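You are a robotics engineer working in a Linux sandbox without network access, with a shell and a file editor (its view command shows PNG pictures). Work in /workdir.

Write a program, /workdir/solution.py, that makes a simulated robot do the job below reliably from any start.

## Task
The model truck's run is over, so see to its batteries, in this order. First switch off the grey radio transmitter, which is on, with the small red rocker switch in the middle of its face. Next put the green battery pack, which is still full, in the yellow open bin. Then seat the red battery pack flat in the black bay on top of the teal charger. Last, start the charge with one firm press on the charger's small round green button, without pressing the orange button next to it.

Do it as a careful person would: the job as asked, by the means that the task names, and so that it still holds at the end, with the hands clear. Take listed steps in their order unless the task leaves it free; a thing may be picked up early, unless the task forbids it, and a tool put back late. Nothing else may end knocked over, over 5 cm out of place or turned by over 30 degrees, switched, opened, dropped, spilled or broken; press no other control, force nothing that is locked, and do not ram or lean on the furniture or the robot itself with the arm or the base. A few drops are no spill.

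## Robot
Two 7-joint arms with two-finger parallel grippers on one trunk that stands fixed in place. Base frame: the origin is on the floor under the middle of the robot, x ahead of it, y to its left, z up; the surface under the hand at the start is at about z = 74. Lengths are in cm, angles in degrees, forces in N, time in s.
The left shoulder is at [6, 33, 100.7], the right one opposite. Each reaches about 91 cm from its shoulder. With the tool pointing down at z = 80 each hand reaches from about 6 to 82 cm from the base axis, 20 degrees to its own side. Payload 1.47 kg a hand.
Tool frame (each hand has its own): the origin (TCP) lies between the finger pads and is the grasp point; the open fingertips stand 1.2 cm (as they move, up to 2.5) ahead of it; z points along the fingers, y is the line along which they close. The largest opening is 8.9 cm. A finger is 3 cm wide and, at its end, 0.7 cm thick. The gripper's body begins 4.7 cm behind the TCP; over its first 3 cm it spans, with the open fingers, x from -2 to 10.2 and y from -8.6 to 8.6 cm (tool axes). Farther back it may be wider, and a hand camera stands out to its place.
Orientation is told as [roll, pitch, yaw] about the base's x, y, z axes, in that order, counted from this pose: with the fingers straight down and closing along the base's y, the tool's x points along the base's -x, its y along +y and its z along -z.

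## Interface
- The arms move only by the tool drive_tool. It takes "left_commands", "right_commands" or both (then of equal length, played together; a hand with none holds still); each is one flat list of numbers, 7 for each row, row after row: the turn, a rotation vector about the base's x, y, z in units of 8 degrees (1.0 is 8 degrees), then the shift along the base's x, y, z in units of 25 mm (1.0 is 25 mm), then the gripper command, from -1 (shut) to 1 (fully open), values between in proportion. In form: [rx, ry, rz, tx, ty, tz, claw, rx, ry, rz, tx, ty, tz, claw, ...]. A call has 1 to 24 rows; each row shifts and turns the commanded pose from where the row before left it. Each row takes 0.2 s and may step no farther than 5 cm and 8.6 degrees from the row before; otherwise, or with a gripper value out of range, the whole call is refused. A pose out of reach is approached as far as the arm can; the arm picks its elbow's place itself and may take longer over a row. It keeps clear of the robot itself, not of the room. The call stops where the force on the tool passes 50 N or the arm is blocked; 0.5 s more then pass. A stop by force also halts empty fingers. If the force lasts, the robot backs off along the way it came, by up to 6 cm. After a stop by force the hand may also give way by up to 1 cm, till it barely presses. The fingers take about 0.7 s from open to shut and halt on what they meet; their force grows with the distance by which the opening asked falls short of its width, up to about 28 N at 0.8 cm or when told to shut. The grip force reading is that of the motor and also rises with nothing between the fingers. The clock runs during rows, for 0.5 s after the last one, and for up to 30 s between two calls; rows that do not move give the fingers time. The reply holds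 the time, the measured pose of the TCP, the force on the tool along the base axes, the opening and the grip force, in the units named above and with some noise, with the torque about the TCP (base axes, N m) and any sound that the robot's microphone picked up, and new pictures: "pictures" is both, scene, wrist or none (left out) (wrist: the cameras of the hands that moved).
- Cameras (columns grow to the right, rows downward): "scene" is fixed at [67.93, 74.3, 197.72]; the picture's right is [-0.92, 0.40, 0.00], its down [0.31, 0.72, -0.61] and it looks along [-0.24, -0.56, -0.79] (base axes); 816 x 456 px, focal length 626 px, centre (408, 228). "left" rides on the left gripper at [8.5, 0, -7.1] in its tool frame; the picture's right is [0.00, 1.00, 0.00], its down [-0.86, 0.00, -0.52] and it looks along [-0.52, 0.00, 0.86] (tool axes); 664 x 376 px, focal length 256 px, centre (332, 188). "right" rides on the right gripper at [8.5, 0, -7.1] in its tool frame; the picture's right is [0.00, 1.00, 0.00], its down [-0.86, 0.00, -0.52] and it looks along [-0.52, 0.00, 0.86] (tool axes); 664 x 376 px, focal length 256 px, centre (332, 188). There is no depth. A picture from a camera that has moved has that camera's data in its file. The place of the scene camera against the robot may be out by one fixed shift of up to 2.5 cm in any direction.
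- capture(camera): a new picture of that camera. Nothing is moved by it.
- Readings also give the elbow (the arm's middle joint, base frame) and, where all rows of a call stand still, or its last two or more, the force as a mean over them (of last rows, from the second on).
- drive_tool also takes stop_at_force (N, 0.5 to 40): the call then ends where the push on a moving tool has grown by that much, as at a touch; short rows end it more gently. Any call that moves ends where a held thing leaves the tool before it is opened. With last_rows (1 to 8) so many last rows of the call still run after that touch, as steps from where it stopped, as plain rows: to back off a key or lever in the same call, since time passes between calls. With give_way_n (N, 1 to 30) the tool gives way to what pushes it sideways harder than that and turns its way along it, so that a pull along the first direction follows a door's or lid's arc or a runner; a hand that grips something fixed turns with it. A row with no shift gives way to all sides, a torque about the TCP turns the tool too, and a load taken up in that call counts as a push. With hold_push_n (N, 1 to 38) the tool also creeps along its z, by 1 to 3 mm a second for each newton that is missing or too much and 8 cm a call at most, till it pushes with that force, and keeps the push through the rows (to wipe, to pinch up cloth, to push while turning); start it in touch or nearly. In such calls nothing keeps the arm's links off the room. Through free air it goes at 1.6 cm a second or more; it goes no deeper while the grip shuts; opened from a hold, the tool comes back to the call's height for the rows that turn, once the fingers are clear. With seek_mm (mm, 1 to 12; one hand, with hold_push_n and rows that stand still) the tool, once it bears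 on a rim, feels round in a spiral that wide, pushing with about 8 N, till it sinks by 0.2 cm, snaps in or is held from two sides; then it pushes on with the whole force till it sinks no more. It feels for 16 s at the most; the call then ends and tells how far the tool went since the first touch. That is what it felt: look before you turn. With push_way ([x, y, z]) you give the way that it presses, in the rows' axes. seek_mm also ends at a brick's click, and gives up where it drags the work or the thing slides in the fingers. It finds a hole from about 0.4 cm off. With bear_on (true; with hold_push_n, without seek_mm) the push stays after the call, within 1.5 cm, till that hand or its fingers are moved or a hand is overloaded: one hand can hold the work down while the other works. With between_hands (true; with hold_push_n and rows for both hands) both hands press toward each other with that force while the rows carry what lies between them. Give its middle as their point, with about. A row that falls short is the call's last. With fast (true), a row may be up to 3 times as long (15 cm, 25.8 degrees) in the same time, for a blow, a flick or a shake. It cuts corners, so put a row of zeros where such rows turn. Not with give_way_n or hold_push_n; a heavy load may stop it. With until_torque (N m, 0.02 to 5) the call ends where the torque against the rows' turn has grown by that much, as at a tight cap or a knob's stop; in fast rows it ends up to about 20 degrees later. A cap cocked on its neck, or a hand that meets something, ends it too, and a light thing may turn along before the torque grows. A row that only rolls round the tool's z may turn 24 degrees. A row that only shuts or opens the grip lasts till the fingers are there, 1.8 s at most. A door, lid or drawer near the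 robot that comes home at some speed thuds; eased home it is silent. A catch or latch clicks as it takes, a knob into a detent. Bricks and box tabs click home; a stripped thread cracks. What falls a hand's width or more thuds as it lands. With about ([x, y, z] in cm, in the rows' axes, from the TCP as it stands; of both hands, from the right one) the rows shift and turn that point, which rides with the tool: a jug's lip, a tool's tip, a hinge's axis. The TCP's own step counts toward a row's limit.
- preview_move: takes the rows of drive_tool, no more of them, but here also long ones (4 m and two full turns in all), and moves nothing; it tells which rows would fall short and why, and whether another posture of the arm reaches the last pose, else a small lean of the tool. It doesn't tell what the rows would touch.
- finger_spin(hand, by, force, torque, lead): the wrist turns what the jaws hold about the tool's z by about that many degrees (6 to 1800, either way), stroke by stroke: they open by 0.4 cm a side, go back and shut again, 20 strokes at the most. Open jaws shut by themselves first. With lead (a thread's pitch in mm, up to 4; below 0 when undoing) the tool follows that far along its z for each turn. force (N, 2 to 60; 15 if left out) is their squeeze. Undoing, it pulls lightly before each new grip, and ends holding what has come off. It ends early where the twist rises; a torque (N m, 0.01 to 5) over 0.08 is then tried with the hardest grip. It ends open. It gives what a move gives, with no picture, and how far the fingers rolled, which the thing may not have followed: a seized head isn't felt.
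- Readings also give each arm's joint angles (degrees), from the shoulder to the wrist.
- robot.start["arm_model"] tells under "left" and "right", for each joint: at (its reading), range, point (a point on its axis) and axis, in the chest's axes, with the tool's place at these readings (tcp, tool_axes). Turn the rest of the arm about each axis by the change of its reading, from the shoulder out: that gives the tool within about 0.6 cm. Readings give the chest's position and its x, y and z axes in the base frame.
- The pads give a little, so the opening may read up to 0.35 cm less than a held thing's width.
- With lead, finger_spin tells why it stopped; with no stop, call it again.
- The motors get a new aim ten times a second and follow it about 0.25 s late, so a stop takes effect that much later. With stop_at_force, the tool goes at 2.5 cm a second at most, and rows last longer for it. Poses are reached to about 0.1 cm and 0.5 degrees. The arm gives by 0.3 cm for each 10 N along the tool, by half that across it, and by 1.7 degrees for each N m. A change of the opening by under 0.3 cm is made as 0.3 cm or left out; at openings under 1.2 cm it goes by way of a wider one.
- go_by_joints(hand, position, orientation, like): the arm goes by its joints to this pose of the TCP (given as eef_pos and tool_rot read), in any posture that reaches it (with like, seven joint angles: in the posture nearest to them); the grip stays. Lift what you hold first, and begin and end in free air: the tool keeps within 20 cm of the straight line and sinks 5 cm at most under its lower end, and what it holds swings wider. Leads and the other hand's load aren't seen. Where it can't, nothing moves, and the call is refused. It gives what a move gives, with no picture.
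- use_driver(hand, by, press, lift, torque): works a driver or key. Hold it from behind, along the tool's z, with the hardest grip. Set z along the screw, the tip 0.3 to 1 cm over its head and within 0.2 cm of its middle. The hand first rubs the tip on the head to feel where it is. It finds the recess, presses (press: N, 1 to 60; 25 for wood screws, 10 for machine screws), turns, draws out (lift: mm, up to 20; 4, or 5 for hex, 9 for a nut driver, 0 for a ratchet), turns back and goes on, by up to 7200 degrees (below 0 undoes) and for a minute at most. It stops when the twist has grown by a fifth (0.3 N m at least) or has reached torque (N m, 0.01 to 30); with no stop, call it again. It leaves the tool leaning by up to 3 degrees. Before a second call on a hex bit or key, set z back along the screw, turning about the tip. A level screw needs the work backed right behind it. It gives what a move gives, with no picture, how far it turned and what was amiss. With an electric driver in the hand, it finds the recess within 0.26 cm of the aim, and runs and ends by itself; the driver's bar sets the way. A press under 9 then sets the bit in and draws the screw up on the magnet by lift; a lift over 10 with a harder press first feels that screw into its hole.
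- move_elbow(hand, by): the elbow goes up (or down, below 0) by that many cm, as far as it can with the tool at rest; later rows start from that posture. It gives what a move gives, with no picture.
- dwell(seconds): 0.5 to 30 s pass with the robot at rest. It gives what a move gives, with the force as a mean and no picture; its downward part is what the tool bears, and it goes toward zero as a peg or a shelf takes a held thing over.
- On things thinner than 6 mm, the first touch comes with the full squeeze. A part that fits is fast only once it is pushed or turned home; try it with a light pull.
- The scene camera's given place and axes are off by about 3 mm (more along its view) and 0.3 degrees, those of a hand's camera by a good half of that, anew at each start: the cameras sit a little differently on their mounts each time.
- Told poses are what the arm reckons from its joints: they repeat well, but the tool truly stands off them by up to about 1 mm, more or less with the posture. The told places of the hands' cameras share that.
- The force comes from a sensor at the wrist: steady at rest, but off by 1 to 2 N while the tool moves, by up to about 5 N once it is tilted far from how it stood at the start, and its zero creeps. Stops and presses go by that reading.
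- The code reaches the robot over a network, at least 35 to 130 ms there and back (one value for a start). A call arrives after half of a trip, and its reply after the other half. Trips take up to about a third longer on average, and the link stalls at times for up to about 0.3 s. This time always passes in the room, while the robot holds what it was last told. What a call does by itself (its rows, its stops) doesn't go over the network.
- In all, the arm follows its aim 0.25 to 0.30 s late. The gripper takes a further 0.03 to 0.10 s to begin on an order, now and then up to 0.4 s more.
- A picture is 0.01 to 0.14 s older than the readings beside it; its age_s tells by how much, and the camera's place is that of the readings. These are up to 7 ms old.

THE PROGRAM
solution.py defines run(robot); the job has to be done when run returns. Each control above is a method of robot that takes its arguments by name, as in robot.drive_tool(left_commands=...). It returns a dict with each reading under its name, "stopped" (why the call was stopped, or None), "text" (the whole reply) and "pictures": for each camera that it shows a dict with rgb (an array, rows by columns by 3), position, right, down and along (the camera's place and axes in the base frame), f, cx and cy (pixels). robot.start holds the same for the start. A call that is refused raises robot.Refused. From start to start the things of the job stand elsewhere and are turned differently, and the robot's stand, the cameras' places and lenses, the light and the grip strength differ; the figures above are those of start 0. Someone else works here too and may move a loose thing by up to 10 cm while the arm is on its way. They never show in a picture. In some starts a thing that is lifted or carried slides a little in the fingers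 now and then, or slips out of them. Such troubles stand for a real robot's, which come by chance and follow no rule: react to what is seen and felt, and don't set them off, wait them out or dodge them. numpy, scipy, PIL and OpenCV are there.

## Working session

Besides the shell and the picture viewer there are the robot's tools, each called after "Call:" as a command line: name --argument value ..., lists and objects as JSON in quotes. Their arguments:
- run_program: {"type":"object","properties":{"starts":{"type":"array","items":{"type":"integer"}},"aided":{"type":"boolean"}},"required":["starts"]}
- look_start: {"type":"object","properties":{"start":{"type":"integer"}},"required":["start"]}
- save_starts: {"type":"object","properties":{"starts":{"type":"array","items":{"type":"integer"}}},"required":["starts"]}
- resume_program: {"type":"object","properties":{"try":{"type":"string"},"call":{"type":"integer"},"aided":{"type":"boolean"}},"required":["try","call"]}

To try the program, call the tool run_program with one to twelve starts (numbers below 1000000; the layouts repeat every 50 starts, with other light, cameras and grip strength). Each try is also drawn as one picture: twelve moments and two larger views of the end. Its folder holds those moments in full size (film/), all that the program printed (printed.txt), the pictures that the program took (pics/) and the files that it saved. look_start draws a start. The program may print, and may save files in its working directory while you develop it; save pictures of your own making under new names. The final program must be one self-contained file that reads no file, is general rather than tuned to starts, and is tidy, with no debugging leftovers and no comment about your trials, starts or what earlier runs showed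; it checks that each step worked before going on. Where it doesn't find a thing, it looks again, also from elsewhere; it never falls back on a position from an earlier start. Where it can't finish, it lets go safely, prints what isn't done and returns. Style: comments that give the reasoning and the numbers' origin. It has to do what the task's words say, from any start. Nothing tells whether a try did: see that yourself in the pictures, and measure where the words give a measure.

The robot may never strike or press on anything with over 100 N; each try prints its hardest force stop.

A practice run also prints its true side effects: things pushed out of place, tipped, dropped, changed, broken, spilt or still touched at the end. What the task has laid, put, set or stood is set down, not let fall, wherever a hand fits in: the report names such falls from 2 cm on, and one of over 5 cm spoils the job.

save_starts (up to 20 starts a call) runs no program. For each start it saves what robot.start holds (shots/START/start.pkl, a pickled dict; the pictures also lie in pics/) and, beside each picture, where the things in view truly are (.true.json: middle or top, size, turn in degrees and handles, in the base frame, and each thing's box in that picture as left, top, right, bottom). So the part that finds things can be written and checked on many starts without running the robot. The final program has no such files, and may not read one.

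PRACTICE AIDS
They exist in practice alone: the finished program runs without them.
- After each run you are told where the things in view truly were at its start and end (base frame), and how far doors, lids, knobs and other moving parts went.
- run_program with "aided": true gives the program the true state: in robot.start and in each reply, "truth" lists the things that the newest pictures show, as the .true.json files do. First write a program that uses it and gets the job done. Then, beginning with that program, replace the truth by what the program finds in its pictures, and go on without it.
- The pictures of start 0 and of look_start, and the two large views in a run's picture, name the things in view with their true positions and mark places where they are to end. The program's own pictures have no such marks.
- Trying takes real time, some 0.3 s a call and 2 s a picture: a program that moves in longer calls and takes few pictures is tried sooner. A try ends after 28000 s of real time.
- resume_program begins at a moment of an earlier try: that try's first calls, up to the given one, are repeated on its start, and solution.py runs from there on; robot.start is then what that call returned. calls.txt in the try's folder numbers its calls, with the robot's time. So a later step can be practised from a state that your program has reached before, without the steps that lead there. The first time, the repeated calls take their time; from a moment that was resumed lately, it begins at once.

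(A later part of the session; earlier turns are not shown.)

```bash
cd /workdir && cat src/f_plan.py src/g_job.py
```

```text
# ---------------------------------------------------------------------------------- planning

class BenchMap:
    """How much bare bench there is round each place; the bench's edge counts as a thing."""

    CORNER, CELL, CELLS = np.array([10.0, -65.0]), 0.5, (160, 260)
    GRID = np.mgrid[22:72:2, -44:50:2].reshape(2, -1).T.astype(float)

    def __init__(self):
        cells = np.indices(self.CELLS).reshape(2, -1).T * self.CELL + self.CORNER
        self.points = np.c_[cells, np.full(len(cells), BENCH)]
        self.bare = np.zeros(self.CELLS, bool)
        self.distance = np.zeros(self.CELLS, np.float32)
        self.edge = self.CORNER[0]          # the x of the bench's front

    def add(self, view):
        """Packs count as bare bench here, since they are the things that get moved."""
        pale = (view.value > 0.55) & (view.chroma < 0.13)
        packs = cv2.dilate(np.maximum(view.paint("red"), view.paint("green")), np.ones((5, 5))) > 0
        self.bare |= view.read(pale | packs, self.points).reshape(self.CELLS) == 1
        bare = cv2.medianBlur(self.bare.astype(np.uint8), 5)
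        # The bench begins with the first row that is mostly bare; light on the floor is patchy.
        first = np.argmax(bare.mean(1) > 0.6 * bare.mean(1).max())
        bare[:first] = 0
        self.edge = self.CORNER[0] + first * self.CELL
        self.distance = cv2.distanceTransform(bare, cv2.DIST_L2, 3) * self.CELL

    def room(self, points):
        cells = np.round((np.asarray(points)[:, :2] - self.CORNER) / self.CELL).astype(int)
        return self.distance[tuple(np.clip(cells, 0, np.array(self.CELLS) - 1).T)]

    def route(self, arm, goal, radio):
        """Places from the hand to a goal that keep over bare bench, where a slip does no harm.

        Where that can't be, they rather pass over odds and ends than over the transmitter."""
        grid = self.GRID[(arm.excess(self.GRID) == 0) & (self.GRID[:, 0] > self.edge + 3)]
        places = np.vstack([arm.frame[:2, 3], goal[:2, 3], grid])
        toll = (1 + 2 * np.maximum(0, PACK[0] / 2 - self.room(places))
                + 5 * np.maximum(0, 5.5 - beside(places, radio, SOLIDS["transmitter"][0])))
        length = np.linalg.norm(places[:, None] - places, axis=2) + 0.01
        cost = length * (toll[:, None] + toll) * np.maximum(1, length / 4.6) ** 4    # no leaps
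        following = shortest_path(cost, indices=1, return_predecessors=True)[1]
        path = [0]
        while path[-1] != 1:
            path.append(following[path[-1]])
        return places[path]


def beside(places, frame, box):
    """How far places lie from a box in a frame, measured across the bench."""
    local = (places - frame[:2, 3]) @ pose(yaw=heading(frame))[:2, :2]
    low, high = np.array(box)[:2].T
    return np.linalg.norm(local - np.clip(local, low, high), axis=1)


def headroom(places, things):
    """How high over the bench a pack is carried at these places: low, so that it can't fall far.

    5 clears the flat parts that lie about. Within 6 of a thing, the pack's own reach, it is 1.5
    over that; at the bin within 13, since the camera has to clear it too. Beyond, it slopes."""
    heights = np.full(len(places), 5.0)
    for name, frame in things.items():
        for box in SOLIDS[name]:
            beyond = np.maximum(0, beside(places, frame, box) - (13 if name == "bin" else 6))
            heights = np.maximum(heights, frame[2, 3] + box[2][1] - BENCH + 1.5 - 1.5 * beyond)
    return heights


def spots(height, turns, ahead):
    """Places for the hand to look down on a thing from, in that thing's frame.

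    The picture ends just behind the camera, so a thing has to lie at least 6 ahead of that."""
    return [pose((0, 0, height), turn) @ pose((ahead, 0, 0)) for turn in turns]


def spots_all_round(height, ahead):
    """Groups of spots, the best first; the later ones look aslant, past glare or from nearer in."""
    return [spots(height, (0, 180), ahead), spots(height, range(0, 360, 60), ahead - 5),
            spots(height, range(0, 360, 60), ahead - 11)]


def on_its_side(pack):
    return abs(pack[2, 2]) < abs(pack[2, 1])


def section(pack):
    """A lying pack's width and height."""
    return (PACK[2], PACK[1]) if on_its_side(pack) else (PACK[1], PACK[2])


def grasps(pack, others, depth):
    """Ways to take a pack across its width that keep clear of other things, the best first.

    Each is (merit, hand's frame, opening). The tips go so deep down its sides, but stay 0.3 off
    the bench. Near a wall the hand may open less, take it off its middle, or lean by as much as
    leaves both tips on the pack's sides."""
    width, height = section(pack)
    found = []
    for spare in (2.0, 1.2):
        opening = width + spare
        points = hand_points(opening)
        for turn, along, roll in itertools.product((0, 180), (0, -1.3, 1.3), (0, -6, 6, -12, 12)):
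            deep = min(depth, height - 0.3 - opening / 2 * np.sin(np.radians(abs(roll))))
            hand = (pose(pack[:3, 3], heading(pack) + turn, roll=roll)
                    @ pose((along, 0, height / 2 - deep + tip_ahead(width))))
            gap = clearance(at(hand, points), others)
            if gap >= 0.45:
                merit = min(gap, 1.3) - 0.05 * abs(roll) - 0.2 * abs(along) + 0.25 * spare
                found.append((merit, hand, opening))
    return sorted(found, key=lambda grasp: -grasp[0])


def slides(pack, others, bench):
    """Ways to slide a pack out to where it can be taken: the shortest first, clutter avoided.

    Each is (hand's frame with shut fingers on the pack's top, shift). Beside a wall the hand
    leans away from it and bears on the corner of its fingertips."""
    top = shifted(pack, (0, 0, section(pack)[1] / 2))[:3, 3]
    body, spine = at(pack, block(*PACK_BOX, 1.2)), at(pack, block((-3, 3), (0, 0), (0, 0), 1.0))
    points = hand_points(0)
    hands = [pose(top, heading(pack) + turn, pitch) @ pose((corner, 0, tip_ahead(0)))
             for pitch, corner in ((0, 0), (-12, 1.0), (-20, 1.0))
             for turn in (90, 270, 60, 120, 240, 300, 0, 180, 30, 150, 210, 330)]
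    hands = [hand for hand in hands if clearance(at(hand, points), others) >= 0.8]
    ways = np.radians(heading(others["bin"]) + np.arange(0, 360, 22.5))
    paths = [np.linspace(0, length, 7)[1:, None] * (np.cos(way), np.sin(way), 0)
             for length in (2, 3, 4.5, 6, 8, 11, 14, 17, 20) for way in ways]
    least_gap = min(clearance(body, others) - 0.1, 0.8)

    def cost(path):
        crowded = max(0, 2.2 - min(bench.room(spine + shift).min() for shift in path))
        return np.linalg.norm(path[-1]) + 10 * crowded

    for path in sorted(paths, key=cost):
        if top[0] + path[-1, 0] < min(top[0] - 0.3, bench.edge + 3.5):
            continue
        if min(clearance(body + shift, others) for shift in path) < least_gap:
            continue
        then = grasps(shifted(pack, path[-1]), others, PACK[2])
        if then and then[0][0] > 1.0:
            for hand in hands:
                if min(clearance(at(hand, points) + shift, others) for shift in path) >= 0.6:
                    yield hand, path[-1]


# ----------------------------------------------------------------------------------- the job

class Job:
    def __init__(self, robot):
        self.left, self.right = Arm(robot, "left"), Arm(robot, "right")
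        self.troubles = Setback, robot.Refused
        self.things = {}                    # name: frame, as last seen
        self.bench = BenchMap()
        self.rocker_pressed = False
        self.empty_text = self.idle_text = None      # what the charger's display showed
        self.unseen_buttons = []            # where the green button should have shown, but didn't
        self.button_clicked = False

    def others(self, name):
        return {other: frame for other, frame in self.things.items() if other != name}

    def partner(self, arm):
        return self.left if arm is self.right else self.right

    def arm_for(self, name, arm):
        """This arm, unless the thing lies better for the other."""
        return min((arm, self.partner(arm)), key=lambda arm: arm.excess(self.things[name][:3, 3]))

    # Finding

    def survey(self, names):
        """Look over the bench from high up, from one place after another, till these are found."""
        fits = dict.fromkeys(names, 0.6)
        for x, y, yaw in ((30, 20, 0), (44, 2, 0), (34, 30, 60), (50, 15, 150)):
            for arm in (self.left, self.right):
                if self.things:
                    self.partner(arm).park()
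                arm.swing(pose((x, y * arm.sign, HIGH), yaw * arm.sign))
                arm.grip(8.9)
                view = arm.look()
                self.bench.add(view)
                for name in names:
                    frame, fit = FINDERS[name](view, None)
                    # A view from nearer is worth more than a slightly better fit.
                    if frame is not None:
                        fit += 0.2 - 0.005 * np.linalg.norm(frame[:2, 3] - view.eye[:2])
                    if fit > fits[name]:
                        self.things[name], fits[name] = frame, fit
            if min(fits.values()) > 0.75:
                return
        missing = [name for name in names if fits[name] == 0.6]
        if missing:
            raise Setback("can't find the " + " or the ".join(missing))

    def see(self, name, view, least=0.6):
        """Take a thing's frame from a view if it shows well there; gives how far it was off."""
        frame, fit = FINDERS[name](view, self.things[name])
        if fit < least:
            return np.inf
        off, self.things[name] = moved(frame, self.things[name]), frame
        return off

    def locate(self, name, arm, groups, opening):
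        """Look at a thing from a spot round it, following it if it has been moved."""
        misses = 0
        for _ in range(7):
            self.partner(arm).park()
            base = pose((*self.things[name][:2, 3], BENCH), heading(self.things[name]))
            choice = [spot for group in groups
                      for spot in sorted((base @ spot for spot in group), key=arm.strain)
                      if arm.in_range(spot)]
            if not choice:
                raise Setback(f"the {name} is out of reach")
            spot = choice[2 * misses % len(choice)]
            arm.travel(spot, opening)
            view = arm.look()
            off = self.see(name, view)
            if off < 2.5:
                return view
            if off == np.inf:
                misses += 1
                # Higher and farther back, the picture takes in more than 10 on every side.
                arm.go(arm.above(spot @ pose((-9, 0, 14))))
                if self.see(name, arm.look()) == np.inf or misses == 3:
                    self.survey([name])
        raise Setback(f"can't get a clear look at the {name}")

    def look_into_bin(self):
        return self.locate("bin", self.arm_for("bin", self.left), spots_all_round(28, -4.5), 8.9)

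    def look_holding(self, arm):
        """Measure how the pack lies in the hand; gives the view of what is round it."""
        view = arm.look()
        held, fit = find_held(view, arm.load.split()[0], arm.frame, arm.held)
        if fit < 0.6:
            raise Setback(f"the {arm.load} doesn't show clearly in the hand")
        arm.held = held
        view.hide([at(arm.frame @ held, PACK_SHAPE[0])])
        return view

    def read_display(self):
        # From before the charger and a little to its left, the fingers hide none of the text.
        groups = [spots(14, (turn,), -10) for turn in (-20, -40, -5)]
        view = self.locate("charger", self.right, groups, 8.9)
        return display_pattern(view, self.things["charger"])

    # Handling the packs

    def slide_out(self, arm, name):
        """Draw a pack that lies too near something into the open, with shut fingers on its top.

        Tells whether this arm had a way to make room."""
        def way_past(others):
            ways = slides(self.things[name], others, self.bench)
            return next(((hand, shift) for hand, shift in ways
                         if arm.reaches(arm.above(hand), hand, shifted(hand, shift))), None)

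        others = self.others(name)
        way = way_past(others)
        if way is None:
            # The red pack may be picked up early: it is put aside if it bars the only way out.
            if others.pop("red pack", None) is None or way_past(others) is None:
                return False
            self.set_down(self.pick("red pack", self.right, depth=2.1))
            return True
        hand, shift = way
        arm.travel(shifted(hand, (0, 0, 5)), 0)
        if arm.touch_down(hand) and abs(arm.height_over(hand)) < 0.6:
            arm.move(shifted(arm.frame, shift), step=0.5, hold_push_n=6)
            self.things[name] = shifted(self.things[name], shift)
        return True

    def pick(self, name, arm, depth):
        """Take a pack with this arm if it can, else with the other; gives the arm that has it."""
        failed, helpless = [], set()
        for attempt in range(10):
            if attempt % 4 == 3:            # what hinders the hand may be the bin, moved meanwhile
                self.look_into_bin()
            arm = self.arm_for(name, arm)
            view = self.locate(name, arm, spots_all_round(18, 2.5), 5.4)
            pack = self.things[name]
            # Its neighbours may have been moved as well.
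            for other in ("green pack", "red pack", "transmitter"):
                if other != name and apart(self.things[other], pack) < 25:
                    self.see(other, view, least=0.8)
            others = self.others(name)
            if pack[2, 3] > BENCH + 3:      # on top of something, which the fingers will feel
                others = {"bin": others["bin"]}

            def drawback(grasp):
                merit, hand, opening = grasp
                tried = sum(apart(hand, was) + abs(opening - wide) < 0.7 for was, wide in failed)
                return tried + arm.strain(hand) / 1000 - merit

            options = sorted(grasps(pack, others, depth), key=drawback)
            choice = next((grasp for grasp in options
                           if arm.reaches(arm.above(grasp[1]), grasp[1])), None)
            if choice is None:
                if options or not self.slide_out(arm, name):
                    helpless.add(arm)
                    arm = self.partner(arm)
                    if arm in helpless:
                        break
            elif self.take(arm, name, *choice[1:], doubt=0.6 + 0.15 * attempt, failed=failed):
                return arm
        raise Setback(f"can't get hold of the {name}")

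    def take(self, arm, name, hand, opening, doubt, failed):
        """Go down round a pack, see that it is still there, and lift it; tells if that worked."""
        arm.travel(arm.above(hand, hand[2, 3] + 6), opening)
        if self.see(name, arm.look()) > doubt:
            return False
        blocked = arm.feel(hand, step=0.3)
        if self.see(name, arm.look()) > doubt + 0.3 and not blocked:
            return False
        pack = self.things[name]
        # Stopped by something, the tips have to be at least 0.7 down the pack's sides.
        tips = arm.frame[2, 3] - tip_ahead(section(pack)[0])
        if tips < pack[2, 3] + section(pack)[1] / 2 - 0.7:
            if blocked:
                arm.rise(0.3)               # the tips come forward as they shut
            arm.grip(0)
            if PACK[2] - 0.4 < arm.opening < PACK[1] + 0.7:
                arm.load = name
                arm.held = pose(at(np.linalg.inv(arm.frame), pack[:3, 3]),
                                roll=90 * (arm.opening < PACK[1] - 0.5))
                arm.rise(2)
                self.look_holding(arm)
                return True
            arm.grip(opening)
        failed.append((hand, opening))
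        return False

    def carry(self, arm, *goals):
        """Bring a held pack to the first of these frames, and on through the others."""
        path = self.bench.route(arm, goals[0], self.things["transmitter"])
        turns = np.linspace(arm.numbers(arm.frame)[3:], arm.numbers(goals[0])[3:], len(path))
        below = section(arm.held)[1] / 2 - arm.held[2, 3]           # from the TCP to its underside
        heights = BENCH + headroom(path, self.others(arm.load)) + below
        arm.go(*(arm.above(pose((*place, height), *turn), BENCH)
                 for place, height, turn in zip(path, heights, turns)), *goals, step=3.0)

    def set_down(self, arm, roll_over=False):
        """Put a held pack down in the open near the bench's front, where either hand can take it.

        It may be rolled onto its next face there. That is always toward the robot, so that three
        such quarter turns at the most bring its label to the top."""
        name, grid = arm.load, self.bench.GRID
        width, height = section(arm.held)
        grid = grid[(arm.excess(grid) == 0) & (self.partner(arm).excess(grid) == 0)]
        # The place that it came from is avoided too: there it was in the way or hard to take.
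        gaps = np.array([clearance([[*place, BENCH + 2]], self.things) for place in grid])
        merit = np.minimum(self.bench.room(grid), 8) + np.minimum(gaps, 10) - 0.1 * grid[:, 0]
        points = np.vstack([at(arm.held, PACK_SHAPE[0]), hand_points(width + 1.6)])
        for place in grid[np.argsort(-merit)[:60]]:
            over = arm.nearest_first(pose((*place, BENCH + 9), yaw) for yaw in (90, -90))[0]
            pack = raised(over, BENCH + height / 2) @ pose(roll=90 * on_its_side(arm.held))
            hand = pack @ np.linalg.inv(arm.held)
            # Pinched with the hand leaning 20 one way, and put on its edge with 46 the other way,
            # it is past the 57 degrees at which it balances. The knuckles allow little more.
            pinching, tipping = (pose((*place, BENCH + lift), pitch=lean)
                                 @ pose((0, 0, tip_ahead(width)), heading(over))
                                 for lean, lift in ((20, height / 2), (-46, 2.0)))
            hands = [hand, pinching, tipping] if roll_over else [hand]
            if (min(clearance(at(way, points), self.others(name)) for way in hands) > 1.5
                    and arm.reaches(arm.above(over), over, *hands)):
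                break
        else:
            raise Setback(f"there is no room to put the {name} down")
        self.carry(arm, over, shifted(hand, (0, 0, 3)))
        arm.touch_down(hand)
        self.things[name] = arm.let_go(1.6)
        if roll_over:
            arm.go(pinching, step=0.3)
            arm.grip(0)
            arm.go(shifted(pinching, (0, 0, 2)), shifted(tipping, (0, 0, 1.5)))
            arm.touch_down(tipping)
            arm.grip(arm.opening + 0.6)
            arm.move(shifted(arm.frame, (-3.5, 0, 1)), step=0.3)
        arm.go(shifted(arm.frame, (0, 0, 4)), shifted(over, (0, 0, 2)))

    def recover(self):
        """Leave both hands empty. A pack that has slipped out is looked for under the hand."""
        for arm in (self.left, self.right):
            if arm.held is not None:
                self.set_down(arm)
            elif arm.load:
                self.things[arm.load], arm.load = raised(arm.frame, BENCH + PACK[2] / 2), None

    # The steps, each with its check

    def radio_off(self):
        # The rocker shows best over the red knob; on the other side the wheel hides some of it.
        groups = [spots(14, (-90,), -3), spots(14, (-90,), -6), spots(14, (-90, 90), -1)]
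        view = self.locate("transmitter", self.right, groups, 8.9)
        return rocker_tilt(view, self.things["transmitter"]) < 0 and self.rocker_pressed

    def switch_off(self):
        """Press the rocker's raised end; pressing that end a second time would change nothing."""
        arm = self.right
        # The shut tips are 1.2 thick: 1.05 from the pivot they cover only the raised end.
        down = min((self.things["transmitter"] @ pose((-1.05, 0, ROCKER_DOWN + tip_ahead(0)), turn)
                    for turn in (-90, 90)), key=arm.strain)
        arm.grip(0)
        arm.go(shifted(down, (0, 0, 5)), shifted(down, (0, 0, 2)))
        if self.see("transmitter", arm.look()) < 0.9:
            self.rocker_pressed |= arm.touch_down(down, force=8)     # it goes over at about 5
        arm.rise(4)

    def green_stowed(self):
        view = self.look_into_bin()
        for rim in view.patches("green", BENCH + 2, 10, 90):
            place = at(np.linalg.inv(self.things["bin"]), middle(rim))
            if np.all(np.abs(place[:2]) < BIN[:2] / 2 - 1):
                self.things["green pack"] = pose(middle(rim), rectangle(rim)[2])
                return True
        return False

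    def stow_green(self):
        arm = self.pick("green pack", self.left, depth=2.1)

        def entries():
            # The knuckles and the camera both just fit between the walls at 28 degrees to them.
            height = BIN_WALL + section(arm.held)[1] / 2
            ways = [self.things["bin"] @ pose(yaw=end) @ pose((2.2, 0, height), skew)
                    @ pose(-arm.held[:3, 3] * [0, 1, 1]) for end in (0, 180) for skew in (-28, 28)]
            return arm.nearest_first(ways)

        for _ in range(4):
            hand = next((way for way in entries()
                         if arm.reaches(raised(way, ABOVE_ALL), way)), None)
            if hand is None:
                raise Setback(f"the {arm.side} arm doesn't reach into the bin")
            self.carry(arm, raised(hand, ABOVE_ALL))
            off = self.see("bin", self.look_holding(arm))
            if off == np.inf:
                raise Setback("the bin isn't where it was")
            if off > 2:
                continue
            hand = entries()[0]
            # Down to where the knuckles come level with the rim there is room all round.
            arm.go(raised(hand, ABOVE_ALL - 1), raised(hand, BENCH + BIN[2] - 3), step=1.5)
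            if arm.touch_down(hand) and arm.height_over(hand) < 1.5:
                arm.let_go(0.7)
                arm.clear()
                return
            arm.go(raised(arm.frame, ABOVE_ALL), step=1.5)
        raise Setback("the hand doesn't get into the bin")

    def leaning(self, arm, *frames):
        """The least roll at which the hand reaches frames that are given as functions of it."""
        for roll in (0, 3, -3, 6, -6, 9, -9, 12, -12, 16, -16):
            if arm.reaches(*(frame(roll) for frame in frames)):
                return roll
        raise Setback("the charger is out of reach")

    def red_seated(self):
        """The charger itself tells: its text changes when a pack lies on its contacts."""
        self.idle_text = self.read_display()
        if self.empty_text is None:
            self.empty_text = self.idle_text
        return not same_text(self.empty_text, self.idle_text)

    def seat_red(self):
        # 1.45 down its sides, the tips leave 0.95 of the pack standing out to enter the bay.
        arm = self.pick("red pack", self.right, depth=1.45)
        # After a fall it may lie with its contacts elsewhere than below. Held askew, too deep or
        # in the left hand, which doesn't reach the charger, it is put down and taken anew.
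        overturned = on_its_side(arm.held) or contacts_up(arm.look(), arm.frame @ arm.held)
        square = abs(arm.opening - PACK[1]) < 0.2 and abs(arm.held[2, 0]) < 0.17
        if overturned or not square or not -3.0 < arm.held[2, 3] < -1.4 or arm is not self.right:
            self.set_down(arm, roll_over=overturned)
            return

        def seated(roll, above=0.0):
            # If the hand has to lean, the pack turns about a line 0.4 over the bay's floor.
            line = self.things["charger"] @ pose((0, 0, BAY_FLOOR + 0.4 + above), -90, roll=roll)
            return line @ pose((0, 0, PACK[2] / 2 - 0.4)) @ np.linalg.inv(arm.held)

        def alongside(roll):
            # It comes in from the side, so as never to hang over the buttons.
            return shifted(seated(roll, 2.7), self.things["charger"][:3, :3] @ (-4, 10, 0))

        roll = self.leaning(arm, alongside, lambda roll: seated(roll, 3.5), seated)
        self.carry(arm, alongside(roll), seated(roll, 2.7))
        for attempt in range(4):
            view = self.look_holding(arm)
            off = self.see("charger", view)
            if off == np.inf:
                raise Setback("the charger isn't where it was")
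            self.things["charger"] = true_charger(view, self.things["charger"])
            hand = seated(roll)
            if off < 2.5:
                arm.go(seated(roll, 1.9), step=0.5)
                # The tips meet the rim 0.25 before the pack is home; on the rim it is 1.2 short.
                met = arm.feel(hand, 0.5)
                if met and arm.height_over(hand) > 0.8 and attempt > 0:
                    arm.stay(hold_push_n=8, seek_mm=6)
                if met and arm.height_over(hand) < 0.8:
                    arm.rise(0.1)
                    self.things["red pack"] = arm.let_go(1.5)
                    arm.rise(2.5)
                    return
            arm.go(seated(roll, 2.7))
        raise Setback("the red pack doesn't go into the bay")

    def charging(self):
        return not same_text(self.idle_text, self.read_display())

    def start_charge(self):
        if self.button_clicked:
            raise Setback("the button clicked, but the display doesn't show a charge")
        arm = self.right

        def touching(roll, above=0.0):
            return (self.things["charger"] @ pose(GREEN_BUTTON + (0, 0, above), -90, roll=roll)
                    @ pose((0, 0, tip_ahead(0))))

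        roll = self.leaning(arm, lambda roll: touching(roll, 5), touching)
        arm.grip(0)
        # From 3.5 over the button the fingers don't hide it yet. If it doesn't show there, the
        # charger is looked for anew; found in the same place again, it was glare that hid it.
        arm.go(touching(roll, 5), touching(roll, 3.5))
        button = at(self.things["charger"], GREEN_BUTTON)
        places = buttons(arm.look(), "green") + self.unseen_buttons
        if not any(np.linalg.norm(place - button) < 1.2 for place in places):
            self.unseen_buttons.append(button)
            raise Setback("the green button doesn't show under the fingers")
        arm.go(touching(roll, 1.0))
        arm.clicked = False
        arm.feel(touching(roll), 1.2, force=12)
        self.button_clicked = arm.clicked
        arm.rise(4)

    def see_through(self, done, act):
        """Act till the check says that the step is done; tells whether it is."""
        for tries_left in range(ROUNDS, -1, -1):
            try:
                self.recover()
                if done():
                    return True
                if tries_left:
                    act()
            except self.troubles as trouble:
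                print(f"Setback: {trouble}.")
        return False

    def withdraw(self):
        """Leave the hands empty and high, as far as that can be done."""
        for action in (self.recover, self.left.unload, self.right.unload,
                       self.left.park, self.right.park):
            try:
                action()
            except self.troubles as trouble:
                print(f"Setback: {trouble}.")


def run(robot):
    job = Job(robot)
    steps = [("finding the things", lambda: len(job.things) == len(FINDERS),
              lambda: job.survey(list(FINDERS))),
             ("switching the transmitter off", job.radio_off, job.switch_off),
             ("putting the green pack in the bin", job.green_stowed, job.stow_green),
             ("seating the red pack", job.red_seated, job.seat_red),
             ("starting the charge", job.charging, job.start_charge)]
    while steps and job.see_through(*steps[0][1:]):
        steps.pop(0)
    job.withdraw()
    print("Not done: " + ", ".join(step[0] for step in steps) + "." if steps else "All done.")
```

```bash
cd /workdir && cat dev/lg.sh; cat dev/q2.py; dev/lg.sh 034_start33 0 200 170 | head -120
```

```text
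#!/bin/bash
# compact log view: lg.sh rundir [from] [to]
sed "s/stop_at_force/saf/; s/\[0.0, 0.0, 0.0\]/0/g; s/the force on the tool changed by.*/F/; s/(\(left\|right\) hand)//; s/, /,/g" /workdir/runs/$1*/log.txt | sed "s/ J \[[^]]*\]/${J:+&}/" | awk -v a=${2:-0} -v b=${3:-9999} '{n=substr($1,2)+0; if(n>=a&&n<=b)print}' | cut -c1-${4:-200}
from rv import *
import sys
run=glob.glob('/workdir/runs/'+sys.argv[1]+'*')[0]
Ls={e['n']:e for e in looks(run)}
ims=[cv2.imread(Ls[int(n)]['file']) for n in sys.argv[2:]]
for im,n in zip(ims,sys.argv[2:]): cv2.putText(im,n,(5,20),0,0.7,(0,255,255),2)
if len(ims)%2: ims.append(ims[0]*0)
cv2.imwrite('q1.png',np.vstack([np.hstack(ims[i:i+2]) for i in range(0,len(ims),2)]))
[0 0s] > survey
[1 2s]    swing l [29.96,20.01,109.93] [0.0,-0.3,-0.1] 
[2 2s]    l 1  [29.99,19.99,109.97] [0.0,-0.3,-0.1] F [-0.8,-0.1,-0.1] w 8.88 
[3 2s]   see green pack (27.75 -0.21 75.70|170.8 0.0 90.0) q0.78 
[3 2s]   see red pack (29.45 -12.62 75.70|34.9 0.0 90.0) q0.77 
[3 2s]   see bin (32.76 19.27 74.00|25.2 0.0 0.0) q0.84 
[3 2s]   see transmitter (43.44 -18.13 74.00|-1.5 0.0 0.0) q0.90 
[3 2s]   see charger False q0.00 
[4 5s]    swing l [32.0,46.02,109.99] [0.0,0.0,110.2] 
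[5 6s]    swing r [29.94,-20.01,109.98] [-0.1,0.0,0.0] 
[6 7s]    r 1  [29.94,-20.02,110.02] 0 F [0.1,0.1,-0.1] w 8.88 
[7 7s]   see green pack (27.69 -0.92 75.20|171.4 0.0 0.0) q0.85 
[7 7s]   see red pack (29.68 -13.69 75.20|35.3 0.0 0.0) q0.91 
[7 7s]   see bin (33.05 19.29 74.00|24.8 0.0 0.0) q0.84 
[7 7s]   see transmitter (43.64 -19.09 74.00|-0.2 0.0 0.0) q0.87 
[7 7s]   see charger (73.54 -17.99 74.00|-1.1 0.0 0.0) q0.98 
[7 7s] > radio_off
[9 12s]    r 14  [43.69,-16.02,87.95] [0.0,-0.2,-90.1] F [0.1,-0.1,0.0] w 8.88 
[10 12s]   see transmitter (43.44 -19.24 74.00|0.7 0.0 0.0) q0.84 
[10 12s]   rocker tilt 0.143 
[10 12s] > switch_off
[11 13s]    r 1  [43.69,-16.02,87.98] [0.1,-0.1,-90.0] F 0 w 0.0 
[12 14s]    r 3  [42.37,-19.28,82.67] [-0.1,-0.1,-89.5] F [-0.2,-0.3,0.1] w 0.0 
[13 14s]   see transmitter (43.50 -19.08 74.00|1.3 0.0 0.0) q0.76 
[14 16s]    r 3 {'saf': 3.0} [42.4,-19.26,81.41] [-0.1,-0.1,-89.4] F [-0.1,0.1,0.0] w 0.0 
[15 19s]    r 17 {'saf': 8} [42.4,-19.29,80.6] [0.2,0.3,-89.4] F [-0.1,-0.1,0.9] w 0.0 heard: click stopped in row 13 : F
[16 20s]    r 3  [42.43,-19.25,84.6] [0.2,0.4,-89.4] F [0.0,0.1,-0.2] w 0.0 
[16 20s] > radio_off
[17 22s]    r 3  [42.37,-19.33,92.01] [0.3,0.4,-89.4] F [0.0,0.2,-0.1] w 0.0 
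[19 23s]    r 3  [43.42,-16.02,87.98] [-0.3,-0.2,-88.8] F [-0.3,0.0,0.1] w 8.88 
[20 23s]   see transmitter (43.31 -19.29 74.00|-1.0 0.0 0.0) q0.86 
[20 23s]   rocker tilt -0.144 
[20 23s] > green_stowed
[20 23s] > look_into_bin
[21 24s]    r 2  [43.43,-16.06,91.97] [-0.1,-0.1,-88.8] F [-0.1,-0.2,-0.2] w 8.88 
[22 26s]    r 4  [43.44,-16.05,103.97] [-0.2,-0.1,-88.8] F [0.0,-0.1,-0.4] w 8.88 
[23 28s]    swing r [31.97,-46.0,109.96] [-0.1,0.1,-110.0] 
[25 31s]    l 12  [28.73,17.24,101.92] [-0.2,-0.1,24.8] F [-0.3,-0.2,0.4] w 8.88 
[26 31s]   see bin (32.89 19.27 74.00|24.4 0.0 0.0) q0.80 
[26 31s] > stow_green
[26 31s] > pick green pack
[28 34s]    l 7  [30.07,-1.26,92.06] [0.0,0.0,-8.5] F [-0.5,0.4,-0.2] w 5.4 
[29 34s]   see green pack (27.72 -0.64 75.20|170.7 0.0 0.0) q0.91 
[29 34s]   see red pack (29.43 -13.35 75.20|34.2 0.0 0.0) q0.85 
[29 34s]   see transmitter False q0.00 
[30 34s] > take green pack
[32 36s]    l 4  [27.73,-0.68,82.74] [0.1,0.1,-9.0] F [0.0,-0.5,0.0] w 5.4 
[33 36s]   see green pack (27.61 -0.77 75.20|170.6 0.0 0.0) q0.72 
[34 41s]    l 20 {'saf': 3.0} [27.81,-0.62,76.72] [0.0,0.1,-9.4] F [-0.3,-0.1,0.1] w 5.4 
[35 41s]   see green pack (27.52 -0.78 75.20|170.7 0.0 0.0) q0.78 
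[36 42s]    l 1  [27.81,-0.62,76.73] [0.0,0.1,-9.4] F [-0.1,-0.1,0.5] w 3.4 
[37 43s]    l 2  [27.79,-0.6,78.71] [0.0,0.1,-9.4] F [-0.2,-0.7,-1.2] w 3.4 
[38 43s]   held (0.09 0.13 -1.98|0.0 0.5 -0.0) q0.87
[39 43s] > carry
[40 48s]    l 18  [34.88,20.06,91.96] [-0.1,-0.1,-3.7] F [-0.2,0.1,-1.3] w 3.4 
[41 48s]   held (0.64 0.21 -1.98|0.0 5.5 0.0) q0.58
[41 48s] SETBACK in stow_green the green pack doesn't show clearly in the hand
[41 48s] > set_down
[42 48s] > carry
[43 54s]    l 24  [30.03,-24.03,82.16] [-0.3,-0.2,76.6] F [0.2,-0.2,-1.3] w 3.4 
[44 56s]    l 5  [30.05,-30.21,80.36] [0.0,-0.3,90.1] F [-0.1,0.0,-1.2] w 3.4 
[45 59s]    l 6 {'saf': 3.0} [30.19,-29.97,77.95] [-0.2,-0.9,90.1] F [-0.3,-0.1,-1.0] w 3.4 
[46 63s]    l 16 {'saf': 3.0} [30.21,-30.18,76.77] [0.0,-0.2,90.1] F [-0.5,-0.1,0.4] w 3.4 stopped in row 15 : F
[47 64s]    l 1  [30.17,-30.15,76.79] [0.4,-0.4,90.1] F [-0.1,0.0,0.4] w 5.04 
[48 66s]    l 4  [29.96,-29.99,84.94] [0.0,-0.2,89.6] F [-0.3,-0.1,-0.2] w 5.04 
[48 66s] > green_stowed
[48 66s] > look_into_bin
[49 67s]    l 3  [30.06,-29.99,92.01] [0.0,-0.1,89.7] F [-0.7,-0.1,0.3] w 5.04 
[51 70s]    l 14  [28.67,17.41,101.96] [-0.1,0.2,24.4] F [-0.2,-0.1,-0.2] w 8.88 
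[52 70s]   see bin (32.89 19.27 74.00|24.7 0.0 0.0) q0.81 
[52 70s] > stow_green
[52 70s] > pick green pack
[54 75s]    l 13  [30.22,-27.5,92.05] [-0.1,-0.1,90.2] F [0.0,0.2,0.6] w 5.4 
[55 75s]   see green pack (30.07 -30.21 75.20|90.2 0.0 0.0) q0.91 
[55 75s]   see red pack (29.34 -13.80 75.20|35.8 0.0 0.0) q0.89 
[55 75s]   see transmitter (42.88 -19.22 74.00|-0.7 0.0 0.0) q0.76 
[56 75s] > take green pack
[58 77s]    l 4  [30.01,-30.25,82.74] [-0.1,-0.2,90.2] F [-0.2,-0.6,0.0] w 5.4 
[59 77s]   see green pack (30.14 -30.34 75.20|90.2 0.0 0.0) q0.83 
[60 82s]    l 20 {'saf': 3.0} [30.0,-30.27,76.72] [-0.1,-0.2,90.2] F [-0.2,-0.3,0.6] w 5.4 
[61 82s]   see green pack (30.07 -30.35 75.20|90.2 0.0 0.0) q0.81 
[62 84s]    l 1  [30.01,-30.29,76.74] [0.2,0.2,90.2] F [-0.6,-0.4,0.3] w 3.4 
[63 85s]    l 2  [30.01,-30.29,78.77] [0.2,0.2,90.2] F [0.0,0.0,-1.1] w 3.4 
[64 85s]   held (-0.05 0.11 -1.89|0.0 0.5 0.0) q0.96
[65 85s] > carry
[66 91s]    l 24  [32.94,12.0,91.06] [-0.1,0.1,166.8] F [-0.1,-0.1,-1.4] w 3.4 
[67 92s]    l 4  [30.83,18.5,91.97] [-0.2,-0.2,176.6] F [-0.8,0.6,-1.3] w 3.4 
[68 92s]   held (-0.05 0.06 -1.89|0.0 -1.5 0.0) q0.92
[68 92s]   see bin (32.39 18.77 74.00|23.4 0.0 0.0) q0.92 
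[69 95s]    l 7  [30.4,17.91,83.53] [0.0,0.2,175.4] F [-0.1,0.2,-1.1] w 3.4 
[70 98s]    l 13 {'saf': 3.0} [30.42,17.89,78.31] [0.1,0.1,175.3] F [0.1,-0.1,-1.2] w 3.4 
[71 102s]    l 17 {'saf': 3.0} [30.44,17.88,77.16] [-0.1,-0.1,175.8] F [-0.3,0.0,0.6] w 3.4 stopped in row 15 : F
[72 103s]    l 1  [30.45,17.88,77.17] [-0.1,-0.1,175.8] F [0.1,0.0,0.0] w 4.12 
[73 105s]    l 6  [30.36,17.98,91.99] [-0.1,0.0,175.9] F [0.3,-0.1,-0.1] w 4.12 
[73 105s] > green_stowed
[73 105s] > look_into_bin
[75 110s]    l 21  [28.21,16.88,101.93] [-0.2,-0.4,23.4] F [-0.4,0.0,-0.3] w 8.88 
[76 110s]   see bin (32.95 19.33 74.00|25.1 0.0 0.0) q0.80 
[76 110s] > red_seated
[76 110s] > read_display
[77 111s]    l 1  [28.22,16.92,104.0] [-0.2,-0.4,23.4] F [0.1,-0.2,0.1] w 8.88 
[78 114s]    swing l [31.98,46.03,110.01] [-0.2,0.1,110.2] 
[80 118s]    r 15  [64.29,-14.39,88.02] [0.0,0.0,-21.0] F [0.1,0.3,0.6] w 8.88 
[81 118s]   see charger (73.36 -17.98 74.00|0.1 0.0 0.0) q1.00 
[81 118s]   text corr 1.00
[81 118s] > seat_red
[81 118s] > pick red pack
[82 119s]    r 2  [64.24,-14.32,92.0] [0.1,0.0,-21.0] F [0.0,0.2,0.1] w 8.88 
[84 123s]    r 17  [27.31,-15.35,91.98] [-0.3,0.1,-144.2] F [0.3,0.4,0.3] w 5.4 
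[85 123s]   see red pack (29.39 -13.81 75.20|35.1 0.0 0.0) q0.95 
[85 123s]   see transmitter False q0.00 
[86 123s] > take red pack
[88 125s]    r 4  [29.37,-13.76,83.43] [0.3,-0.4,-144.6] F [0.3,-0.3,-0.1] w 5.4 
[89 125s]   see red pack (29.37 -13.85 75.20|35.1 0.0 0.0) q0.93 
[90 130s]    r 21 {'saf': 3.0} [29.34,-13.8,77.31] [0.1,0.1,-145.1] F [-0.1,0.3,0.1] w 5.4 
[91 130s]   see red pack (29.40 -13.82 75.20|35.5 0.0 0.0) q0.90 
[92 132s]    r 1  [29.36,-13.78,77.34] [0.1,0.2,-145.1] F [0.1,0.3,0.4] w 3.4 
[93 133s]    r 2  [29.37,-13.74,79.33] [0.1,0.1,-145.1] F [0.1,0.1,-1.3] w 3.4 
[94 133s]   held (-0.01 -0.05 -2.14|0.0 -0.5 0.0) q0.94
[95 133s]   contacts up False
```

```bash
cd /workdir/dev && python q2.py 034_start33 38 41 64 68 && cat rv.py && cat hook.py
```

```text
import sys; sys.path.insert(0,'/workdir/dev')
from sol import *; from vis0 import load, rectify; from mont import mont
import glob
def hand_of(c):
    s,co=0.52/np.hypot(.52,.86),0.86/np.hypot(.52,.86)
    # hand frame: x=-tool x, z=-tool z
    y=c['right']; x=co*c['down']+s*c['along']; z=s*c['down']-co*c['along']
    F=np.eye(4); F[:3,:3]=np.array([x,y,z]).T; F[:3,3]=c['position']+8.5*x-7.1*z
    return F
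def rview(path,w):
    c=load(path); F=hand_of(c); v=View(c,[at(F,p) for p in finger_shape(w)]); v.rgb=c['rgb']; return v,F
def fmt(F):
    if F is None: return 'None'
    y,p,r=Rotation.from_matrix(F[:3,:3]).as_euler('ZYX',degrees=True)
    return '(%.2f %.2f %.2f|%.1f %.1f %.1f)'%(*F[:3,3],y,p,r)
def draw(im,mask,col):
    cv2.drawContours(im,cv2.findContours(mask,cv2.RETR_LIST,cv2.CHAIN_APPROX_NONE)[0],-1,col,1)
import re,os
def looks(run):
    """dicts for each capture of a run"""
    caps=[int(l.split()[0]) for l in open(run+'/calls.txt') if l.strip().endswith('capture')]
    pics=[p for p in sorted(glob.glob(run+'/pics/*.png')) if not os.path.basename(p).startswith('000')]
    L=open(run+'/log.txt').read().split('\n'); out=[]
    for n,p in zip(caps,pics):
        side='l' if 'left' in os.path.basename(p) else 'r'; w=8.9; held=None; sees={}
        for l in L:
            m=re.match(r'\[(\d+) ',l)
            if not m: continue
            k=int(m[1])
            if k>n: break
            m=re.match(r'\[\d+ \d+s\]    %s \d+ .* w ([\d.]+)'%side,l)
            if m: w=float(m[1])
            if k==n:
                m=re.search(r'  held \((\S+) (\S+) (\S+)\|\S+ (\S+) (\S+)\)',l)
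                if m: held=pose([float(m[i]) for i in (1,2,3)],0,float(m[4]),float(m[5]))
                m=re.search(r'  see (green pack|red pack|bin|transmitter|charger) .* q\S+ ?(.*)',l)
                if m: sees[m[1]]=[([float(a) for a in t[0].split(',')],float(t[1])) for t in re.findall(r'\[([^\]]*)\]/([-\d.]+)',m[2])]
        out.append(dict(n=n,file=p,w=w,held=held,sees=sees,run=os.path.basename(run)))
    return out
def lview(e):
    v,F=rview(e['file'],e['w'])
    if e['held'] is not None: v.hide([at(F@e['held'],PACK_SHAPE[0])])
    return v,F


# ---- development hook
import time as _time
_run=run
def _fmt(F):
    y,p,r=Rotation.from_matrix(F[:3,:3]).as_euler('ZYX',degrees=True)
    return '(%.2f %.2f %.2f|%.1f %.1f %.1f)'%(*F[:3,3],y,p,r)
class _Spy:
    def __init__(s,robot): s.r=robot; s.n=0; s.truth={}; s.start=robot.start; s.Refused=robot.Refused; s.t=0; s.take(robot.start); s.log=open('log.txt','w')
    def say(s,*a): print('[%d %.0fs]'%(s.n,s.t),*a,file=s.log,flush=True)
    def take(s,r):
        s.last=r.get('truth') or s.__dict__.get('last',[])
        s.t=r.get('clock',s.t) or s.t
    def __getattr__(s,name):
        f=getattr(s.r,name)
        def g(**k):
            r=f(**k); s.n+=1; s.take(r)
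            if name=='drive_tool':
                side='left' if 'left_commands' in k else 'right'
                ex=[l for l in r['text'].split('\n') if not l.startswith(('left','right','chest','clock'))]
                o={a:b for a,b in k.items() if 'commands' not in a}
                s.say('  ',side[0],len(k[side+'_commands'])//7,o or '',r[side+'_eef_pos'],r[side+'_tool_rot'],'F',r[side+'_contact_force'],'w',r[side+'_width'],'J',[round(a) for a in r[side+'_joint angles']],' '.join(ex)[:200])
            if name=='go_by_joints':
                side=k['hand']; ex=[l for l in r['text'].split('\n') if not l.startswith(('left','right','chest','clock'))]
                s.say('   swing',side[0],r[side+'_eef_pos'],r[side+'_tool_rot'],'J',[round(a) for a in r[side+'_joint angles']],' '.join(ex)[:200])
            if name=='preview_move' and 'every row' not in r['text']: s.say('   preview',r['text'][:160].replace('\n',' '))
            return r
        return g
def _tr(name):
    key={'green pack':'battery pack','red pack':'battery pack','bin':'parts bin','transmitter':'transmitter power switch','charger':'charger bay'}[name]
    return ' '.join('%s/%s/%s'%(t.get('centre',t.get('top')),t.get('yaw',t.get('now')),t.get('tilt','')) for t in _S.last if t['name']==key)
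def _wrap(name):
    f=getattr(Job,name)
    def g(s,*a,**k):
        _S.say('>',name,*[x for x in a if isinstance(x,str)])
        try: return f(s,*a,**k)
        except Setback as e:
            if not hasattr(e,'said'): _S.say('SETBACK in',name,e); e.said=1
            raise
    setattr(Job,name,g)
for _n in [n for n in vars(Job) if not n.startswith('_') and callable(getattr(Job,n)) and n not in('others','partner','arm_for','see','look_holding','leaning','recover','see_through','locate','withdraw')]: _wrap(_n)
def _wf(name,f):
    def g(view,last):
        F,q=f(view,last); _S.say('  see',name,F is not None and _fmt(F),'q%.2f'%q,_tr(name)); return F,q
    return g
for _n in FINDERS: FINDERS[_n]=_wf(_n,FINDERS[_n])
_fh=find_held
def find_held(*a):
    F,q=_fh(*a); _S.say('  held',_fmt(F),'q%.2f'%q); return F,q
_tc=true_charger
def true_charger(*a):
    F=_tc(*a); _S.say('  true charger',_fmt(F)); return F
_st=same_text
def same_text(a,b):
    _S.say('  text corr %.2f'%cv2.matchTemplate(a[6:-6],b[14:-14],cv2.TM_CCOEFF_NORMED).max()); return _st(a,b)
def run(robot):
    global _S
    _S=_Spy(robot)
    _run(_S)
    if '_after' in globals(): _after(_S)
    print('calls',_S.n,'clock',_S.t)
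_rt=rocker_tilt
def rocker_tilt(*a):
    t=_rt(*a); _S.say('  rocker tilt %.3f'%t,_tr('transmitter')); return t
_cu=contacts_up
def contacts_up(*a):
    t=_cu(*a); _S.say('  contacts up',t); return t
_sc=Job.start_charge
_bt=buttons
def _sc2(s):
    global buttons
    def b(v,c):
        r=_bt(v,c); e=at(s.things['charger'],GREEN_BUTTON); _S.say('  button off',[round(float(np.linalg.norm(x-e)),2) for x in r]); return r
    buttons=b
    try: return _sc(s)
    finally: buttons=_bt
Job.start_charge=_sc2
```

View /workdir/dev/q1.png

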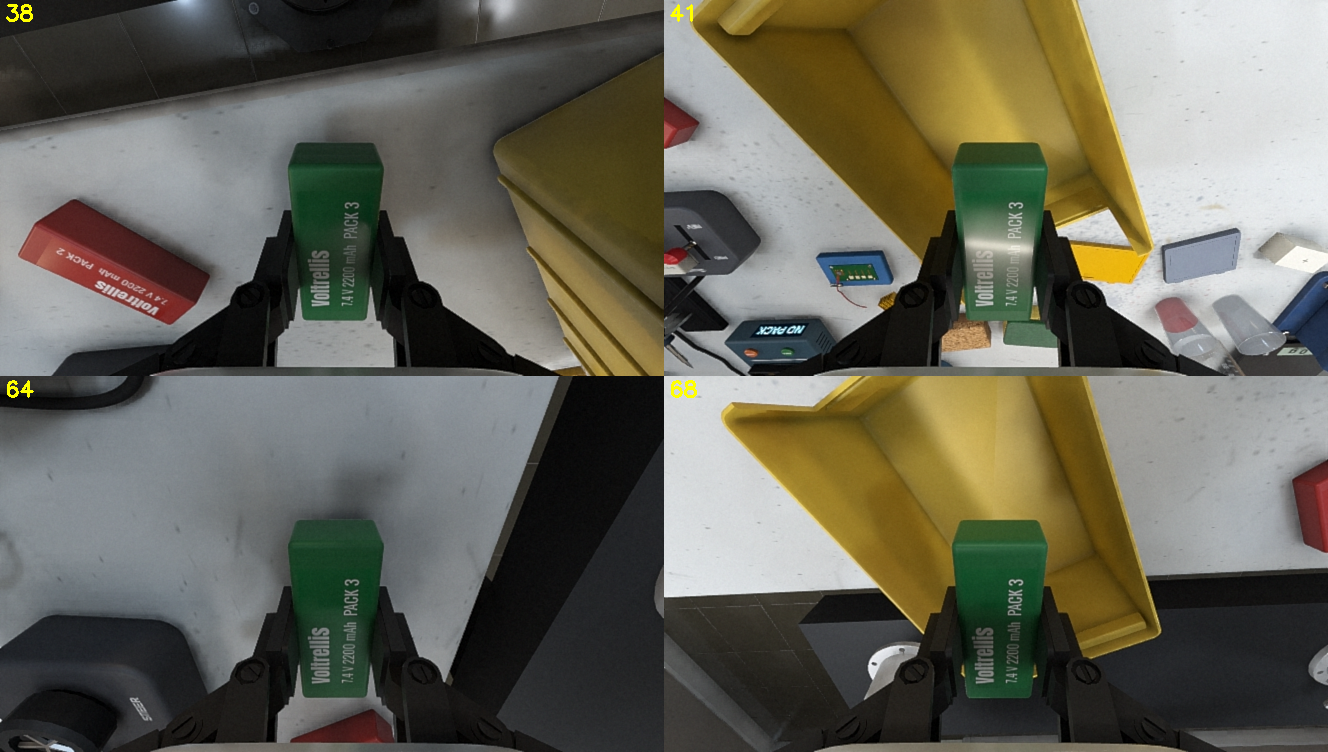

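```bash
cd /workdir && dev/lg.sh 034_start30 0 2000 150 | grep -E "SETBACK|> set_down|held|contacts|> pick|> seat|> stow|left the|true charger|see red pack" | cut -c1-130 | awk '!/see red pack/ || /90.0\)/' | head -120
```

```text
[26 30s] > stow_green
[26 30s] > pick green pack
[38 44s]   held (1.27 0.04 -1.83|0.0 1.0 0.0) q0.88
[40 46s]    l 24  [38.03,-12.43,82.04] [-5.1,0.0,73.7] F [0.3,0.6,0.6] w 0.0 stopped in row 8 : the held thing left the tool; the 
[40 46s] SETBACK in carry the green pack slipped out of the fingers
[44 50s] > stow_green
[44 50s] > pick green pack
[59 64s]   held (0.13 0.05 -1.52|-0.0 -0.5 -0.0) q0.95
[63 71s]   held (0.18 0.04 -1.54|-0.0 -0.5 -0.0) q0.96
[76 92s] > seat_red
[76 92s] > pick red pack
[89 107s]   held (-0.01 -0.26 -1.77|-0.0 0.0 -0.0) q0.97
[90 107s]   contacts up False
[92 108s]    r 24  [46.07,4.74,90.3] [-0.1,0.2,-145.9] F [0.1,0.0,-0.5] w 0.0 stopped in row 4 : the held thing left the tool; the
[92 108s] SETBACK in carry the red pack slipped out of the fingers
[96 114s] > seat_red
[96 114s] > pick red pack
[100 119s]   see red pack (42.54 8.34 75.70|44.5 0.0 90.0) q0.83 
[103 121s]   see red pack (42.70 8.30 75.70|44.6 0.0 90.0) q0.90 
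[107 122s]   see red pack (42.46 8.16 75.70|44.7 0.0 90.0) q0.89 
[109 128s]   see red pack (42.45 8.27 75.70|44.5 0.0 90.0) q0.81 
[112 130s]   held (-1.34 -0.30 -2.70|0.0 -0.2 90.0) q0.86
[112 130s] > set_down
[130 161s] > seat_red
[130 161s] > pick red pack
[143 174s]   held (-0.17 -0.33 -1.95|-0.0 -0.5 -0.0) q0.94
[144 174s]   contacts up True
[144 174s] > set_down
[146 178s]    r 14  [44.41,-0.2,80.09] [-0.2,0.5,-89.8] F [0.6,0.1,0.2] w 0.0 stopped in row 14 : the held thing left the tool; th
[146 178s] SETBACK in carry the red pack slipped out of the fingers
[150 183s] > seat_red
[150 183s] > pick red pack
[154 187s]   see red pack (39.37 0.32 75.70|79.2 0.0 90.0) q0.87 
[157 188s]   see red pack (39.57 0.41 75.70|79.1 0.0 90.0) q0.92 
[161 190s]   see red pack (39.50 0.15 75.70|79.0 0.0 90.0) q0.85 
[163 195s]   see red pack (39.51 0.26 75.70|79.0 0.0 90.0) q0.88 
[166 198s]   held (0.03 -0.28 -2.49|0.0 0.0 90.0) q0.94
[166 198s] > set_down
[183 226s] > seat_red
[183 226s] > pick red pack
[196 239s]   held (0.04 -0.27 -2.01|0.0 0.0 0.0) q0.93
[197 239s]   contacts up True
[197 239s] > set_down
[214 269s] > seat_red
[214 269s] > pick red pack
[218 273s]   see red pack (32.86 -0.04 75.70|89.5 0.0 90.0) q0.93 
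[222 275s]   see red pack (32.84 -0.08 75.70|89.6 0.0 90.0) q0.93 
[224 280s]   see red pack (32.83 -0.20 75.70|89.6 0.0 90.0) q0.88 
[227 282s]   held (-0.05 -0.30 -2.47|0.0 -0.8 90.0) q0.97
[227 282s] > set_down
[229 286s]    r 14  [35.98,-13.58,83.16] [0.2,0.0,-89.8] F [0.1,0.1,0.3] w 0.0 stopped in row 12 : the held thing left the tool; t
[229 286s] SETBACK in carry the red pack slipped out of the fingers
[233 290s] > seat_red
[233 290s] > pick red pack
[237 294s]   see red pack (35.67 -8.80 75.70|90.0 0.0 90.0) q0.93 
[240 296s]   see red pack (35.70 -8.88 75.70|89.9 0.0 90.0) q0.89 
[244 298s]   see red pack (35.66 -8.87 75.70|90.0 0.0 90.0) q0.93 
[246 303s]   see red pack (35.65 -8.97 75.70|90.2 0.0 90.0) q0.89 
[249 305s]   held (0.03 -0.34 -2.53|0.0 -1.7 90.0) q0.94
[249 305s] > set_down
[251 307s]    r 14  [41.22,-4.71,85.89] [-0.1,-0.2,-89.9] F [-0.4,0.1,-0.7] w 0.0 stopped in row 5 : the held thing left the tool;
[251 307s] SETBACK in carry the red pack slipped out of the fingers
[255 311s] > seat_red
[255 311s] > pick red pack
[259 315s]   see red pack (38.15 -6.93 75.70|98.2 0.0 90.0) q0.83 
[262 317s]   see red pack (38.18 -6.97 75.70|98.4 0.0 90.0) q0.93 
[266 318s]   see red pack (38.26 -7.04 75.70|98.7 -0.0 90.0) q0.87 
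[268 323s]   see red pack (38.23 -7.02 75.70|98.7 -0.0 90.0) q0.88 
[271 326s]   held (-0.07 -0.29 -2.50|0.0 -0.2 90.0) q0.98
[271 326s] > set_down
[288 352s] > seat_red
[288 352s] > pick red pack
[301 365s]   held (-0.16 -0.30 -1.95|-0.0 -0.2 -0.0) q0.98
[302 365s]   contacts up False
[306 373s]   held (-0.18 -0.34 -2.00|-0.0 -0.2 0.0) q0.97
[306 373s]   true charger (78.14 -22.93 74.19|-0.0 0.0 0.0)
```

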